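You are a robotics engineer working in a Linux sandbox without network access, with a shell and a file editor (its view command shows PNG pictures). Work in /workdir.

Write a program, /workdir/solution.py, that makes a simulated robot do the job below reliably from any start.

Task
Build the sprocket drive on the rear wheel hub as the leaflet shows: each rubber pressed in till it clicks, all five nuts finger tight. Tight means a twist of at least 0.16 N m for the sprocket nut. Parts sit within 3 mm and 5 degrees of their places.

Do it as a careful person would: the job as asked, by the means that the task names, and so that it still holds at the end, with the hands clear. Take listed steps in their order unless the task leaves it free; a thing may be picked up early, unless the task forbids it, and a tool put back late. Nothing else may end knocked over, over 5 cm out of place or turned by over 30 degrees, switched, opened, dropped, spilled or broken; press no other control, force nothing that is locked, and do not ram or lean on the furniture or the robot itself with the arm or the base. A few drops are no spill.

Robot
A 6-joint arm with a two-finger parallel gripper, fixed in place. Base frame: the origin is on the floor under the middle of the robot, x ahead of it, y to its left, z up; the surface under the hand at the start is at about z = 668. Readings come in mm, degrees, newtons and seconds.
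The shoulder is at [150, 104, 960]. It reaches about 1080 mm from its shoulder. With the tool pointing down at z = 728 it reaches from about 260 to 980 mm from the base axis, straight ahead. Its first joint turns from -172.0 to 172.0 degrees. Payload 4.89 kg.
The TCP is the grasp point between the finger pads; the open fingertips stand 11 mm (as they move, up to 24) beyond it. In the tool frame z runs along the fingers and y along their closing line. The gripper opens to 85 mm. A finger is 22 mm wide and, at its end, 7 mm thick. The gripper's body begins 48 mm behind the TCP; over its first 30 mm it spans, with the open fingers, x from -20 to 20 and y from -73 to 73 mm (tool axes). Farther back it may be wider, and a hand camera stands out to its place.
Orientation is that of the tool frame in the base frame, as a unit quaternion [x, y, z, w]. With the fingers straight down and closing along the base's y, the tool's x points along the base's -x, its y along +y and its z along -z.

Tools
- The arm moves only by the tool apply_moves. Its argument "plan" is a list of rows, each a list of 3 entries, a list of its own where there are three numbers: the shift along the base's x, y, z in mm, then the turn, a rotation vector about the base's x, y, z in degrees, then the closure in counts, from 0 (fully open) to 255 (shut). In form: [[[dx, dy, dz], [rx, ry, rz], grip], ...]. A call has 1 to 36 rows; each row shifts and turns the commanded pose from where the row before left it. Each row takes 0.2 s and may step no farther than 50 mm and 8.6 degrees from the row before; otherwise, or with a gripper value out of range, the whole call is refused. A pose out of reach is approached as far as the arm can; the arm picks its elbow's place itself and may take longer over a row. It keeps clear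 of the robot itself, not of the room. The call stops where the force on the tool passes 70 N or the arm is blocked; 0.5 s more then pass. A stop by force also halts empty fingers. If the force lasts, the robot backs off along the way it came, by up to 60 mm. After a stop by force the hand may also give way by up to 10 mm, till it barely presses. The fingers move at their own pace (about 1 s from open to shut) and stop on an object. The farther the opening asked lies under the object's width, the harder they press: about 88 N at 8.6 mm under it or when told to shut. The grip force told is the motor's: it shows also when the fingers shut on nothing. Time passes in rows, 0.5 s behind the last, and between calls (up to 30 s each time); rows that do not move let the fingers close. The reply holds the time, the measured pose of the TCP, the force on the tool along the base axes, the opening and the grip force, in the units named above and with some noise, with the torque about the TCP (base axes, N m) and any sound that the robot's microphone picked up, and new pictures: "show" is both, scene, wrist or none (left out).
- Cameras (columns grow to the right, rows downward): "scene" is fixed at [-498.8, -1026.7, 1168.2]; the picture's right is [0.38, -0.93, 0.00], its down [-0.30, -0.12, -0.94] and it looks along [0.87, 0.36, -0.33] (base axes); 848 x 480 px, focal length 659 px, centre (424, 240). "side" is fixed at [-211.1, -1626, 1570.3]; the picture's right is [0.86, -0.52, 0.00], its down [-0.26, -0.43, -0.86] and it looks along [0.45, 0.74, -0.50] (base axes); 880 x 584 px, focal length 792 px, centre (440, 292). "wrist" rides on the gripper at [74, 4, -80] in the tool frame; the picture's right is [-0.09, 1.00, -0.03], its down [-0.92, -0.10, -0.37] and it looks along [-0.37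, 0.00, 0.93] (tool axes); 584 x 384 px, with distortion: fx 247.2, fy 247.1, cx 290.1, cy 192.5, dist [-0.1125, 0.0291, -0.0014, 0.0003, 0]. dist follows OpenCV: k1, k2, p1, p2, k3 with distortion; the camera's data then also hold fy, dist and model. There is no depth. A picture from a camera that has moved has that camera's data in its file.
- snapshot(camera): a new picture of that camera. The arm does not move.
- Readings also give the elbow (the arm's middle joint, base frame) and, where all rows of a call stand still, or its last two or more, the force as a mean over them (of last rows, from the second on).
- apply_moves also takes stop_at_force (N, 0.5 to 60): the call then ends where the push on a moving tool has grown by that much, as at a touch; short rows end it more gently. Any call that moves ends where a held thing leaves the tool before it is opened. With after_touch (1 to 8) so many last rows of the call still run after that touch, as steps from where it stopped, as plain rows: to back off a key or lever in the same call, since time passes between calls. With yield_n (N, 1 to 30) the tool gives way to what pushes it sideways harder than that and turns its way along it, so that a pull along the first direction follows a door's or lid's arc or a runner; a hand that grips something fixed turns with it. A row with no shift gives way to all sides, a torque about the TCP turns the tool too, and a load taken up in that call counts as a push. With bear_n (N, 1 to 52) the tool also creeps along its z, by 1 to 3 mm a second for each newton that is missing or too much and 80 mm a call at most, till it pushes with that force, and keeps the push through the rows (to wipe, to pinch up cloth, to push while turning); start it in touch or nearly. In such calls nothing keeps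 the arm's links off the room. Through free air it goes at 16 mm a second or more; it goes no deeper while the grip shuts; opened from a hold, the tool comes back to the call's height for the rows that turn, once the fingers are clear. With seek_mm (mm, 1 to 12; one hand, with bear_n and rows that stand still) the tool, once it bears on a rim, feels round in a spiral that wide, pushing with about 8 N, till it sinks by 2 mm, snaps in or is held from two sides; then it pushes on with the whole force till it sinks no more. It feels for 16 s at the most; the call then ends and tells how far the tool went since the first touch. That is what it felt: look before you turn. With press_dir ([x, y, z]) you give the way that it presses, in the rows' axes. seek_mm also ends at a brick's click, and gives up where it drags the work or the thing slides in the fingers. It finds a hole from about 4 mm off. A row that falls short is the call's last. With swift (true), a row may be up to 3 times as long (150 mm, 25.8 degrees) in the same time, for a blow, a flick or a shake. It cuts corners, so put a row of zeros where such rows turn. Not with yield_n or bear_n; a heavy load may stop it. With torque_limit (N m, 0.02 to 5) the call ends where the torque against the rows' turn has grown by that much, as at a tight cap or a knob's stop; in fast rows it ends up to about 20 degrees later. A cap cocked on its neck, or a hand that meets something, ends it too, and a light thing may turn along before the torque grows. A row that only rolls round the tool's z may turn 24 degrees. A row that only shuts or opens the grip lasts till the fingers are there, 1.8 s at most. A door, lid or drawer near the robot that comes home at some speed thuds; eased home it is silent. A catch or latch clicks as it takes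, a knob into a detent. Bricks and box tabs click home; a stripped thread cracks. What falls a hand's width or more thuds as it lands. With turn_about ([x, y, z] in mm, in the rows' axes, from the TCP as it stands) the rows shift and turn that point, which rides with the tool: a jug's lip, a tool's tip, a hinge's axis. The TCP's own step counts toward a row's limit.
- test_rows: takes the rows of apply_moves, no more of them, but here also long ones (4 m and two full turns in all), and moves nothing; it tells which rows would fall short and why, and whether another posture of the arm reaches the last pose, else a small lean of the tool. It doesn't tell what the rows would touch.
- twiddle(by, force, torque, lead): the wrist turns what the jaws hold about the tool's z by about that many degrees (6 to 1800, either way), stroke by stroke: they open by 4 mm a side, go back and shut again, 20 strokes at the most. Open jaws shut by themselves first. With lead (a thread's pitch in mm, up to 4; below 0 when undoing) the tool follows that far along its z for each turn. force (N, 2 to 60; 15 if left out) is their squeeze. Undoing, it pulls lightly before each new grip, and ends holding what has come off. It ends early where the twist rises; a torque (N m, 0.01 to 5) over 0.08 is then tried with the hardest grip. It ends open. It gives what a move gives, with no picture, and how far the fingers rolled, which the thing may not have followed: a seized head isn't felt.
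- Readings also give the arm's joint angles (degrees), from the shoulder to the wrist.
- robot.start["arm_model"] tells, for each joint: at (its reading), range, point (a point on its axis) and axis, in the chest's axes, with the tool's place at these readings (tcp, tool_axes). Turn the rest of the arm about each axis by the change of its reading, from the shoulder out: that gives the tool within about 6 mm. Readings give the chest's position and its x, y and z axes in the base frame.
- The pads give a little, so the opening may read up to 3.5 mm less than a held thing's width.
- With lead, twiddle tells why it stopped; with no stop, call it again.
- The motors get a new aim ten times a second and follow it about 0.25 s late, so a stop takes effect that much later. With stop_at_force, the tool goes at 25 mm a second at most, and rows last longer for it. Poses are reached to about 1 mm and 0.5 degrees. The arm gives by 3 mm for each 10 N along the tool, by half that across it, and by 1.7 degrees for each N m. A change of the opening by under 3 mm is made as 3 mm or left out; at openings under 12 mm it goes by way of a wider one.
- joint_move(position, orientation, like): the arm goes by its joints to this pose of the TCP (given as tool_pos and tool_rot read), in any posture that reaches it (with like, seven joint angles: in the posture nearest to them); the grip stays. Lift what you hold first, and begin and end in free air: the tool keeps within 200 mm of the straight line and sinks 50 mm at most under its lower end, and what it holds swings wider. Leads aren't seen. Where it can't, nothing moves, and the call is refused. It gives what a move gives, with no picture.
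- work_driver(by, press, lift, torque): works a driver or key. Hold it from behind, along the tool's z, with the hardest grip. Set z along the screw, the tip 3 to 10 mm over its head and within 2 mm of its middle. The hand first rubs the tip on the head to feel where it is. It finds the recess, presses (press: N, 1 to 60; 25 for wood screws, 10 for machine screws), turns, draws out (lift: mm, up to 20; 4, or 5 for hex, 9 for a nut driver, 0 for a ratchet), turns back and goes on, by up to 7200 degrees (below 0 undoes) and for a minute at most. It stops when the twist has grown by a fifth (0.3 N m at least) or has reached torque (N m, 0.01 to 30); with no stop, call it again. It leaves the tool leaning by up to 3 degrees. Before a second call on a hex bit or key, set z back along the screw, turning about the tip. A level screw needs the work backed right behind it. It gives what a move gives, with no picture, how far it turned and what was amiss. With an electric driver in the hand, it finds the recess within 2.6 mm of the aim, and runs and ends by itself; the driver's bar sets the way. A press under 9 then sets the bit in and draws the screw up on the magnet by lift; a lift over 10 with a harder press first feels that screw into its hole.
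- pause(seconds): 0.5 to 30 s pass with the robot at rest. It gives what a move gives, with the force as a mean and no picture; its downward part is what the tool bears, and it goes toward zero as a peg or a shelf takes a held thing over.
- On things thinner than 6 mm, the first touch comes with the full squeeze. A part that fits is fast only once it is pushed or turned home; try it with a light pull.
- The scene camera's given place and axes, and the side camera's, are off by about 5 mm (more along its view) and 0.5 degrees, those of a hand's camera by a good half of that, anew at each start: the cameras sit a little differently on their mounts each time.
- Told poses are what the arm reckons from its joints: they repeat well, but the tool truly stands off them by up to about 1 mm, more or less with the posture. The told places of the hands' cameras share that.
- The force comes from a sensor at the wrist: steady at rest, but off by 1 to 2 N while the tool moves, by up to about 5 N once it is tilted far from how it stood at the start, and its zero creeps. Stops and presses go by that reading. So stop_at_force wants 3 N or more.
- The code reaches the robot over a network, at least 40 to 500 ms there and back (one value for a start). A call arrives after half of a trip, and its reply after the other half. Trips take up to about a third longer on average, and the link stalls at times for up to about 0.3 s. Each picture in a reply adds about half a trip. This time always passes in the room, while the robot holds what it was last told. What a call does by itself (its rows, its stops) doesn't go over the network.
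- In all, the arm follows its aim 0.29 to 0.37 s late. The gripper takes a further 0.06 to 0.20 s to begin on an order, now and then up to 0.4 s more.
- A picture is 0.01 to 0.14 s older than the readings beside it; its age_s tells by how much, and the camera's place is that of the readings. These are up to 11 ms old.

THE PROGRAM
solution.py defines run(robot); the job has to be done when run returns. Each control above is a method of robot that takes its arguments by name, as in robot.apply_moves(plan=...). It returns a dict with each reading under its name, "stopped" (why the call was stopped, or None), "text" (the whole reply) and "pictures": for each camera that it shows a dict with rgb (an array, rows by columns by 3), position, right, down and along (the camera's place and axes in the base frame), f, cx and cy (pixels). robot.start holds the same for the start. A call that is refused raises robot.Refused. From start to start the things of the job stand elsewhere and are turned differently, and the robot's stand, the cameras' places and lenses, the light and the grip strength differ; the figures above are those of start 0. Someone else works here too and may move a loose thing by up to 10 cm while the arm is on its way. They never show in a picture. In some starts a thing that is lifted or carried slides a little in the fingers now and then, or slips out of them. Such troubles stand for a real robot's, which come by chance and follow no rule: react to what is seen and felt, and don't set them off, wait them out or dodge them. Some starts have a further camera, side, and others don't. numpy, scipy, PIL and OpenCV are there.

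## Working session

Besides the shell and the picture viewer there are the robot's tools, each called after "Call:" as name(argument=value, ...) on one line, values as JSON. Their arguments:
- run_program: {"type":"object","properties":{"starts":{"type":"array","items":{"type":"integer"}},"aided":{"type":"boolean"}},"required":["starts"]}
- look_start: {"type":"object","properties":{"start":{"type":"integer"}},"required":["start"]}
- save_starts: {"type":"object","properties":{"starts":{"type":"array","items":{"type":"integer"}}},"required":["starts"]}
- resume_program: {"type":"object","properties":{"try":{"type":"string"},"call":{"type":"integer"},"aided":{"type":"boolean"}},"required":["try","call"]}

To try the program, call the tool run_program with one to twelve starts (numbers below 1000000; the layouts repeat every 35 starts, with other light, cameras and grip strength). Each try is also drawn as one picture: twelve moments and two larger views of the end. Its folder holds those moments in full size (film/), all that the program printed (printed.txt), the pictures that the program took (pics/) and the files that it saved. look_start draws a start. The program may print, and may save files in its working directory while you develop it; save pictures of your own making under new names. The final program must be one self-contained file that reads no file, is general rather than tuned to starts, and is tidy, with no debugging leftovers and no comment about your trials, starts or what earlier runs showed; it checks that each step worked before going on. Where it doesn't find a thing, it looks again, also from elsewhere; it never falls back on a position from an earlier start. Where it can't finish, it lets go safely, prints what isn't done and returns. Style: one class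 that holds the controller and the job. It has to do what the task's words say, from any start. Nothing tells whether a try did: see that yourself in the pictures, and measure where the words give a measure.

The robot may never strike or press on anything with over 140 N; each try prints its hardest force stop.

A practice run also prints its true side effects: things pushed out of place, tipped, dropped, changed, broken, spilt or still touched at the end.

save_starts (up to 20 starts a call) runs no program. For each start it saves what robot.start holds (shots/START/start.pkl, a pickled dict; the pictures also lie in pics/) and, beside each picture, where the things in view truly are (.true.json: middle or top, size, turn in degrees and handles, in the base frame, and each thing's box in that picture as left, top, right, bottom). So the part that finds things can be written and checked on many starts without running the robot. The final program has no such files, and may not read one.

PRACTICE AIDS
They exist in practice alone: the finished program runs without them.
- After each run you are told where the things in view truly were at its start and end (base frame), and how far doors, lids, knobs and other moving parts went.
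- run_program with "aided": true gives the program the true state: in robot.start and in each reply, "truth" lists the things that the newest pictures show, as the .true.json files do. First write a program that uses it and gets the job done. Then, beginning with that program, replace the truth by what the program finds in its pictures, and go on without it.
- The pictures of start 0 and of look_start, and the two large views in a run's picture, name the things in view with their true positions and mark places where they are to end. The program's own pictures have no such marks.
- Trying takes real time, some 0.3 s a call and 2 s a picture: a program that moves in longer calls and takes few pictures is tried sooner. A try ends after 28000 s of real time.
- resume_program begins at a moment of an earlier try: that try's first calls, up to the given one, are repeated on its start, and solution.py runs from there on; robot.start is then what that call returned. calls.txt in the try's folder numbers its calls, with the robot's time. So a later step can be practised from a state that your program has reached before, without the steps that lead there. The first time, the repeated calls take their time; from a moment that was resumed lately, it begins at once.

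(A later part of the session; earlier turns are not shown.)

Call:
run_program(starts=[134,135,137,138,139,140,143,145])

```text
start 134: the program ran to its end; ended at 1482 s after 687 calls; force stops 0; side effects: none; picture: runs/022_start134/film.png
truly, at the start (base frame, mm): distance sleeve middle [691.0, -498.0, 793.0], turned 89.0 degrees; sprocket carrier middle [866.0, 25.0, 815.0], turned -1.0 degrees; rear sprocket middle [887.0, -426.0, 806.0], turned 81.0 degrees; wheel spacer middle [569.0, -253.0, 795.0], turned -142.0 degrees; cush rubber middle [696.0, -209.0, 801.0], turned 70.0 degrees; cush rubber middle [638.0, -50.0, 801.0], turned 179.0 degrees; cush rubber middle [597.0, 96.0, 801.0], turned 96.0 degrees; cush rubber middle [764.0, -84.0, 801.0], turned 163.0 degrees; cush rubber middle [679.0, -147.0, 801.0], turned -34.0 degrees; sprocket nut middle [702.0, -34.0, 794.0], turned 150.0 degrees; sprocket nut middle [641.0, -257.0, 794.0], turned -21.0 degrees; sprocket nut middle [692.0, -317.0, 794.0], turned -161.0 degrees; sprocket nut middle [726.0, -138.0, 794.0], turned -155.0 degrees; sprocket nut middle [624.0, -476.0, 794.0], turned 152.0 degrees
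truly, at the end (base frame, mm): distance sleeve middle [832.0, -233.0, 867.0], turned 87.0 degrees; sprocket carrier middle [833.0, -234.0, 877.0], turned -10.0 degrees; rear sprocket middle [832.0, -234.0, 885.0], turned 62.0 degrees; wheel spacer middle [832.0, -233.0, 912.0], turned -142.0 degrees; cush rubber middle [840.0, -191.0, 857.0], turned 123.0 degrees; cush rubber middle [851.0, -272.0, 857.0], turned -137.0 degrees; cush rubber middle [801.0, -263.0, 857.0], turned 49.0 degrees; cush rubber middle [875.0, -227.0, 857.0], turned 114.0 degrees; cush rubber middle [794.0, -213.0, 857.0], turned 79.0 degrees; sprocket nut middle [880.0, -258.0, 894.0], turned 11.0 degrees; sprocket nut middle [780.0, -241.0, 894.0], turned -109.0 degrees; sprocket nut middle [809.0, -186.0, 894.0], turned 74.0 degrees; sprocket nut middle [871.0, -196.0, 894.0], turned -164.0 degrees; sprocket nut middle [823.0, -286.0, 894.0], turned -172.0 degrees; sprocket rest middle [909.0, -410.0, 795.0], turned -76.0 degrees; hub leaflet middle [1091.0, -105.0, 914.0], turned -77.0 degrees
The sprocket drive is built.

start 135: the program ran to its end; ended at 1652 s after 735 calls; force stops 0; side effects: none; picture: runs/022_start135/film.png
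truly, at the start (base frame, mm): distance sleeve middle [706.0, 153.0, 770.0], turned -49.0 degrees; sprocket carrier middle [605.0, 437.0, 793.0], turned -57.0 degrees; rear sprocket middle [841.0, 205.0, 783.0], turned 5.0 degrees; wheel spacer middle [763.0, 135.0, 772.0], turned -28.0 degrees; cush rubber middle [571.0, 306.0, 778.0], turned -149.0 degrees; cush rubber middle [770.0, 422.0, 778.0], turned -68.0 degrees; cush rubber middle [607.0, 186.0, 778.0], turned -26.0 degrees; cush rubber middle [388.0, 395.0, 778.0], turned 66.0 degrees; cush rubber middle [494.0, 144.0, 778.0], turned -100.0 degrees; sprocket nut middle [854.0, 335.0, 771.0], turned 30.0 degrees; sprocket nut middle [879.0, 302.0, 771.0], turned -26.0 degrees; sprocket nut middle [796.0, 50.0, 771.0], turned -158.0 degrees; sprocket nut middle [660.0, -26.0, 771.0], turned -155.0 degrees; sprocket nut middle [547.0, 189.0, 771.0], turned -137.0 degrees; second input gear middle [754.0, -19.0, 771.0], turned -54.0 degrees; third output gear middle [845.0, -65.0, 771.0], turned -30.0 degrees
truly, at the end (base frame, mm): distance sleeve middle [709.0, 330.0, 844.0], turned -47.0 degrees; sprocket carrier middle [710.0, 330.0, 855.0], turned -50.0 degrees; rear sprocket middle [710.0, 330.0, 862.0], turned 22.0 degrees; wheel spacer middle [710.0, 330.0, 890.0], turned -28.0 degrees; cush rubber middle [699.0, 288.0, 835.0], turned -123.0 degrees; cush rubber middle [667.0, 327.0, 835.0], turned -104.0 degrees; cush rubber middle [694.0, 369.0, 835.0], turned 112.0 degrees; cush rubber middle [746.0, 307.0, 835.0], turned -45.0 degrees; sprocket nut middle [723.0, 381.0, 872.0], turned -99.0 degrees; sprocket nut middle [669.0, 296.0, 872.0], turned -162.0 degrees; sprocket nut middle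 [762.0, 333.0, 872.0], turned 137.0 degrees; sprocket nut middle [729.0, 281.0, 872.0], turned -106.0 degrees; sprocket nut middle [665.0, 358.0, 872.0], turned 80.0 degrees; hub leaflet middle [895.0, 510.0, 903.0], turned -51.0 degrees; sprocket rest middle [838.0, 205.0, 772.0], turned -39.0 degrees; third input gear middle [986.0, 198.0, 770.0], turned -6.0 degrees
The sprocket drive is built.

start 137: the program ran to its end; ended at 1710 s after 730 calls; force stops 0; side effects: none; picture: runs/022_start137/film.png
truly, at the start (base frame, mm): distance sleeve middle [797.0, -241.0, 811.0], turned 159.0 degrees; sprocket carrier middle [825.0, 267.0, 832.0], turned 131.0 degrees; rear sprocket middle [996.0, -180.0, 824.0], turned 83.0 degrees; wheel spacer middle [568.0, 175.0, 813.0], turned 35.0 degrees; cush rubber middle [711.0, 27.0, 818.0], turned -134.0 degrees; cush rubber middle [729.0, -135.0, 818.0], turned 41.0 degrees; cush rubber middle [667.0, -136.0, 818.0], turned 73.0 degrees; cush rubber middle [678.0, 150.0, 818.0], turned 92.0 degrees; cush rubber middle [568.0, 263.0, 818.0], turned 109.0 degrees; sprocket nut middle [867.0, -115.0, 811.0], turned -114.0 degrees; sprocket nut middle [724.0, -18.0, 811.0], turned -141.0 degrees; sprocket nut middle [1012.0, 95.0, 811.0], turned 177.0 degrees; sprocket nut middle [696.0, -221.0, 811.0], turned -150.0 degrees; sprocket nut middle [778.0, -329.0, 811.0], turned 164.0 degrees
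truly, at the end (base frame, mm): distance sleeve middle [883.0, 8.0, 883.0], turned 158.0 degrees; sprocket carrier middle [884.0, 8.0, 893.0], turned 134.0 degrees; rear sprocket middle [883.0, 8.0, 900.0], turned 62.0 degrees; wheel spacer middle [883.0, 8.0, 928.0], turned 39.0 degrees; cush rubber middle [842.0, 30.0, 873.0], turned -88.0 degrees; cush rubber middle [930.0, 15.0, 873.0], turned 28.0 degrees; cush rubber middle [904.0, -34.0, 873.0], turned 100.0 degrees; cush rubber middle [850.0, -25.0, 873.0], turned 74.0 degrees; cush rubber middle [891.0, 54.0, 873.0], turned 109.0 degrees; sprocket nut middle [858.0, 60.0, 910.0], turned 139.0 degrees; sprocket nut middle [874.0, -49.0, 910.0], turned 131.0 degrees; sprocket nut middle [925.0, 49.0, 910.0], turned -99.0 degrees; sprocket nut middle [935.0, -19.0, 910.0], turned 132.0 degrees; sprocket nut middle [826.0, 0.0, 910.0], turned 76.0 degrees; sprocket rest middle [985.0, -189.0, 813.0], turned -64.0 degrees; hub leaflet middle [1186.0, 112.0, 951.0], turned -82.0 degrees
Trying again: the nut is no longer where it was.
The sprocket drive is built.

start 138: the program ran to its end; ended at 1486 s after 703 calls; force stops 0; side effects: none; picture: runs/022_start138/film.png
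truly, at the start (base frame, mm): distance sleeve middle [756.0, 70.0, 892.0], turned -6.0 degrees; sprocket carrier middle [670.0, 446.0, 915.0], turned 136.0 degrees; rear sprocket middle [934.0, 114.0, 907.0], turned 67.0 degrees; wheel spacer middle [536.0, 113.0, 894.0], turned -3.0 degrees; cush rubber middle [555.0, 267.0, 900.0], turned -87.0 degrees; cush rubber middle [398.0, 348.0, 900.0], turned -65.0 degrees; cush rubber middle [526.0, 408.0, 900.0], turned 100.0 degrees; cush rubber middle [427.0, 216.0, 900.0], turned 168.0 degrees; cush rubber middle [598.0, 166.0, 900.0], turned 115.0 degrees; sprocket nut middle [628.0, 249.0, 892.0], turned 124.0 degrees; sprocket nut middle [673.0, -105.0, 892.0], turned 18.0 degrees; sprocket nut middle [632.0, 61.0, 892.0], turned -38.0 degrees; sprocket nut middle [844.0, -48.0, 892.0], turned 48.0 degrees; sprocket nut middle [762.0, -13.0, 892.0], turned 54.0 degrees
truly, at the end (base frame, mm): distance sleeve middle [771.0, 230.0, 970.0], turned -4.0 degrees; sprocket carrier middle [771.0, 230.0, 981.0], turned 161.0 degrees; rear sprocket middle [771.0, 230.0, 989.0], turned 89.0 degrees; wheel spacer middle [771.0, 230.0, 1018.0], turned -5.0 degrees; cush rubber middle [757.0, 274.0, 960.0], turned -80.0 degrees; cush rubber middle [809.0, 257.0, 960.0], turned -130.0 degrees; cush rubber middle [757.0, 187.0, 960.0], turned 97.0 degrees; cush rubber middle [808.0, 203.0, 960.0], turned -174.0 degrees; cush rubber middle [725.0, 231.0, 960.0], turned -170.0 degrees; sprocket nut middle [725.0, 198.0, 999.0], turned -10.0 degrees; sprocket nut middle [788.0, 176.0, 999.0], turned -131.0 degrees; sprocket nut middle [790.0, 284.0, 999.0], turned 179.0 degrees; sprocket nut middle [726.0, 264.0, 999.0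], turned 173.0 degrees; sprocket nut middle [828.0, 229.0, 999.0], turned 52.0 degrees; hub leaflet middle [986.0, 402.0, 1045.0], turned -55.0 degrees; sprocket rest middle [936.0, 113.0, 894.0], turned -67.0 degrees
The sprocket drive is built.

start 139: the program ran to its end; ended at 1677 s after 675 calls; force stops 0; side effects: none; picture: runs/022_start139/film.png
truly, at the start (base frame, mm): distance sleeve middle [712.0, 268.0, 821.0], turned 40.0 degrees; sprocket carrier middle [433.0, 732.0, 842.0], turned -80.0 degrees; rear sprocket middle [854.0, 679.0, 832.0], turned -128.0 degrees; wheel spacer middle [301.0, 455.0, 823.0], turned -86.0 degrees; cush rubber middle [455.0, 574.0, 828.0], turned -50.0 degrees; cush rubber middle [406.0, 307.0, 828.0], turned -103.0 degrees; cush rubber middle [660.0, 358.0, 828.0], turned 158.0 degrees; cush rubber middle [650.0, 460.0, 828.0], turned 112.0 degrees; cush rubber middle [435.0, 440.0, 828.0], turned -145.0 degrees; sprocket nut middle [742.0, 527.0, 821.0], turned 91.0 degrees; sprocket nut middle [761.0, 448.0, 821.0], turned 129.0 degrees; sprocket nut middle [458.0, 402.0, 821.0], turned 128.0 degrees; sprocket nut middle [541.0, 378.0, 821.0], turned 141.0 degrees; sprocket nut middle [484.0, 506.0, 821.0], turned -35.0 degrees
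truly, at the end (base frame, mm): distance sleeve middle [643.0, 613.0, 890.0], turned 40.0 degrees; sprocket carrier middle [643.0, 613.0, 900.0], turned -82.0 degrees; rear sprocket middle [643.0, 614.0, 907.0], turned -154.0 degrees; wheel spacer middle [642.0, 613.0, 933.0], turned -89.0 degrees; cush rubber middle [650.0, 661.0, 881.0], turned -69.0 degrees; cush rubber middle [664.0, 570.0, 881.0], turned -104.0 degrees; cush rubber middle [600.0, 636.0, 881.0], turned 168.0 degrees; cush rubber middle [690.0, 620.0, 881.0], turned 167.0 degrees; cush rubber middle [608.0, 580.0, 881.0], turned 153.0 degrees; sprocket nut middle [685.0, 655.0, 916.0], turned -89.0 degrees; sprocket nut middle [633.0, 555.0, 916.0], turned -17.0 degrees; sprocket nut middle [584.0, 605.0, 916.0], turned -13.0 degrees; sprocket nut middle [617.0, 667.0, 916.0], turned -11.0 degrees; sprocket nut middle [695.0, 586.0, 916.0], turned 160.0 degrees; sprocket rest middle [863.0, 656.0, 822.0], turned -14.0 degrees; hub leaflet middle [626.0, 955.0, 942.0], turned -8.0 degrees
The sprocket drive is built.

start 140: the program ran to its end; ended at 1622 s after 690 calls; force stops 0; side effects: none; picture: runs/022_start140/film.png
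truly, at the start (base frame, mm): distance sleeve middle [207.0, -698.0, 673.0], turned -126.0 degrees; sprocket carrier middle [669.0, -439.0, 693.0], turned -74.0 degrees; rear sprocket middle [567.0, -895.0, 686.0], turned -111.0 degrees; wheel spacer middle [259.0, -903.0, 675.0], turned 136.0 degrees; cush rubber middle [381.0, -404.0, 680.0], turned 138.0 degrees; cush rubber middle [384.0, -623.0, 680.0], turned 77.0 degrees; cush rubber middle [424.0, -565.0, 680.0], turned -52.0 degrees; cush rubber middle [576.0, -526.0, 680.0], turned -135.0 degrees; cush rubber middle [285.0, -766.0, 680.0], turned -174.0 degrees; sprocket nut middle [381.0, -733.0, 674.0], turned 155.0 degrees; sprocket nut middle [245.0, -637.0, 674.0], turned -159.0 degrees; sprocket nut middle [363.0, -945.0, 674.0], turned 41.0 degrees; sprocket nut middle [315.0, -439.0, 674.0], turned 140.0 degrees; sprocket nut middle [303.0, -612.0, 674.0], turned -50.0 degrees
truly, at the end (base frame, mm): distance sleeve middle [524.0, -703.0, 739.0], turned -132.0 degrees; sprocket carrier middle [524.0, -703.0, 748.0], turned -101.0 degrees; rear sprocket middle [524.0, -703.0, 755.0], turned -173.0 degrees; wheel spacer middle [524.0, -703.0, 779.0], turned 131.0 degrees; cush rubber middle [484.0, -722.0, 730.0], turned 134.0 degrees; cush rubber middle [530.0, -747.0, 730.0], turned 168.0 degrees; cush rubber middle [545.0, -664.0, 730.0], turned -11.0 degrees; cush rubber middle [493.0, -671.0, 730.0], turned 166.0 degrees; cush rubber middle [567.0, -711.0, 730.0], turned 169.0 degrees; sprocket nut middle [573.0, -680.0, 763.0], turned -50.0 degrees; sprocket nut middle [498.0, -751.0, 763.0], turned 8.0 degrees; sprocket nut middle [561.0, -743.0, 763.0], turned -174.0 degrees; sprocket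 nut middle [517.0, -649.0, 763.0], turned 128.0 degrees; sprocket nut middle [471.0, -693.0, 763.0], turned 125.0 degrees; sprocket rest middle [566.0, -895.0, 675.0], turned -122.0 degrees; hub leaflet middle [767.0, -837.0, 790.0], turned -100.0 degrees
The sprocket drive is built.

start 143: the program ran to its end; ended at 1827 s after 666 calls; force stops 0; side effects: none; picture: runs/022_start143/film.png
truly, at the start (base frame, mm): distance sleeve middle [518.0, -111.0, 813.0], turned 57.0 degrees; sprocket carrier middle [756.0, 283.0, 836.0], turned 144.0 degrees; rear sprocket middle [798.0, -201.0, 827.0], turned -116.0 degrees; wheel spacer middle [504.0, -55.0, 815.0], turned 177.0 degrees; cush rubber middle [575.0, 15.0, 821.0], turned 56.0 degrees; cush rubber middle [515.0, 158.0, 821.0], turned 171.0 degrees; cush rubber middle [616.0, 452.0, 821.0], turned 16.0 degrees; cush rubber middle [615.0, 275.0, 821.0], turned 93.0 degrees; cush rubber middle [389.0, 102.0, 821.0], turned -6.0 degrees; sprocket nut middle [501.0, 88.0, 814.0], turned -44.0 degrees; sprocket nut middle [591.0, -168.0, 814.0], turned -137.0 degrees; sprocket nut middle [542.0, -210.0, 814.0], turned -171.0 degrees; sprocket nut middle [830.0, -36.0, 814.0], turned -56.0 degrees; sprocket nut middle [580.0, 131.0, 814.0], turned 43.0 degrees; second input gear middle [562.0, -408.0, 814.0], turned -72.0 degrees; fourth output gear middle [632.0, -396.0, 814.0], turned -88.0 degrees
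truly, at the end (base frame, mm): distance sleeve middle [713.0, 9.0, 888.0], turned 52.0 degrees; sprocket carrier middle [756.0, 283.0, 836.0], turned 144.0 degrees; rear sprocket middle [798.0, -201.0, 827.0], turned -116.0 degrees; wheel spacer middle [504.0, -55.0, 815.0], turned 177.0 degrees; cush rubber middle [756.0, 14.0, 878.0], turned 6.0 degrees; cush rubber middle [675.0, 32.0, 878.0], turned -69.0 degrees; cush rubber middle [680.0, -20.0, 878.0], turned -122.0 degrees; cush rubber middle [722.0, 52.0, 878.0], turned 163.0 degrees; cush rubber middle [389.0, 102.0, 821.0], turned -6.0 degrees; sprocket nut middle [501.0, 88.0, 814.0], turned -44.0 degrees; sprocket nut middle [591.0, -168.0, 814.0], turned -137.0 degrees; sprocket nut middle [542.0, -210.0, 814.0], turned -171.0 degrees; sprocket nut middle [830.0, -36.0, 814.0], turned -56.0 degrees; sprocket nut middle [580.0, 131.0, 814.0], turned 43.0 degrees; sprocket rest middle [793.0, -222.0, 815.0], turned -79.0 degrees; third input gear middle [828.0, -347.0, 814.0], turned -74.0 degrees
Stopped: no rubber was found.
Not home: 1 x rubber, 1 x carrier, 1 x sprocket, 5 x nut, 1 x spacer

start 145: the program ran to its end; ended at 1612 s after 718 calls; force stops 0; side effects: none; picture: runs/022_start145/film.png
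truly, at the start (base frame, mm): distance sleeve middle [483.0, -474.0, 784.0], turned -130.0 degrees; sprocket carrier middle [693.0, -134.0, 805.0], turned 61.0 degrees; rear sprocket middle [650.0, -516.0, 798.0], turned 131.0 degrees; wheel spacer middle [574.0, -159.0, 786.0], turned 56.0 degrees; cush rubber middle [715.0, 27.0, 791.0], turned 78.0 degrees; cush rubber middle [635.0, 94.0, 791.0], turned 95.0 degrees; cush rubber middle [471.0, -148.0, 791.0], turned 118.0 degrees; cush rubber middle [442.0, -87.0, 791.0], turned -120.0 degrees; cush rubber middle [530.0, -449.0, 791.0], turned 125.0 degrees; sprocket nut middle [791.0, -305.0, 785.0], turned -59.0 degrees; sprocket nut middle [431.0, -372.0, 785.0], turned 127.0 degrees; sprocket nut middle [497.0, -546.0, 785.0], turned 141.0 degrees; sprocket nut middle [473.0, -321.0, 785.0], turned 75.0 degrees; sprocket nut middle [322.0, -386.0, 785.0], turned -97.0 degrees; sprocket rest middle [660.0, -524.0, 787.0], turned -113.0 degrees; hub leaflet middle [952.0, -321.0, 919.0], turned -99.0 degrees
truly, at the end (base frame, mm): distance sleeve middle [659.0, -304.0, 852.0], turned -133.0 degrees; sprocket carrier middle [659.0, -304.0, 862.0], turned 44.0 degrees; rear sprocket middle [659.0, -304.0, 869.0], turned 116.0 degrees; wheel spacer middle [658.0, -304.0, 895.0], turned 58.0 degrees; cush rubber middle [624.0, -270.0, 843.0], turned 114.0 degrees; cush rubber middle [666.0, -352.0, 843.0], turned 85.0 degrees; cush rubber middle [680.0, -261.0, 843.0], turned 120.0 degrees; cush rubber middle [706.0, -312.0, 843.0], turned -169.0 degrees; cush rubber middle [615.0, -326.0, 843.0], turned 130.0 degrees; sprocket nut middle [650.0, -245.0, 878.0], turned -158.0 degrees; sprocket nut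 middle [712.0, -278.0, 878.0], turned 20.0 degrees; sprocket nut middle [600.0, -294.0, 878.0], turned 17.0 degrees; sprocket nut middle [631.0, -357.0, 878.0], turned 136.0 degrees; sprocket nut middle [700.0, -347.0, 878.0], turned 17.0 degrees; hub leaflet middle [952.0, -321.0, 919.0], turned -99.0 degrees; sprocket rest middle [660.0, -524.0, 787.0], turned -113.0 degrees
The sprocket drive is built.
```

```bash
cd /workdir && ls && cat tmp/t51.py && cat mk.sh && wc -l src/*
```

```text
__pycache__
lg.sh
mk.sh
old
pics
runs
shots
solution.py
src
start0
stats.py
tl.py
tmp
vis.py
from lib import *
r='020_start128'; J=JOB(r,'map022'); P=at_height([262,-242],J.level('rubber')); ims=[]
for n in range(9,23):
    d=D(f'/workdir/runs/{r}/v{n:03d}.pkl')
    if 'survey' not in d['by']: continue
    v=V(d); px=project(v,P[None])[0]
    if 0<px[0]<584 and 0<px[1]<384:
        c=at_height(v.position-v.tool_axes@CAMERA,J.level('rubber'))
        s=[(round(float(s),2),i,J.may_lie_at('rubber',t),J.coloured('rubber',[v],t)) for i,(s,t,_) in enumerate(spot_parts(v,'rubber',c,280,J.wide,J.tall)) if apart(t,P)<8]
        print(n,px,(P-c)[:2],s); im=gam(v.rgb.astype(float)); cv2.circle(im,tuple(px.astype(int)),20,(255,0,0),1); ims.append(im)
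m=np.dstack([J.bare*200,np.minimum(J.towers,255),J.bare*0]).astype(np.uint8); cv2.circle(m,tuple(((P-J.grid[0,0])[:2]/CELL).astype(int)),12,(0,0,255),2)
mont(ims[:2]+[cv2.resize(m,(384,384))],3,'m.png',1)
#!/bin/bash
# usage: mk.sh [extra files...]
cd /workdir/src; cat [a-w]_*.py "$@" > ../solution.py; python3 -m py_compile ../solution.py; wc -l ../solution.py
  185 src/a_head.py
  134 src/b_vision.py
  110 src/c_fit.py
  162 src/d_parts.py
  194 src/e_motion.py
  265 src/f_find.py
  190 src/g_grasp.py
  272 src/h_job.py
   12 src/y_drill.py
   59 src/z_dev.py
 1583 total
```

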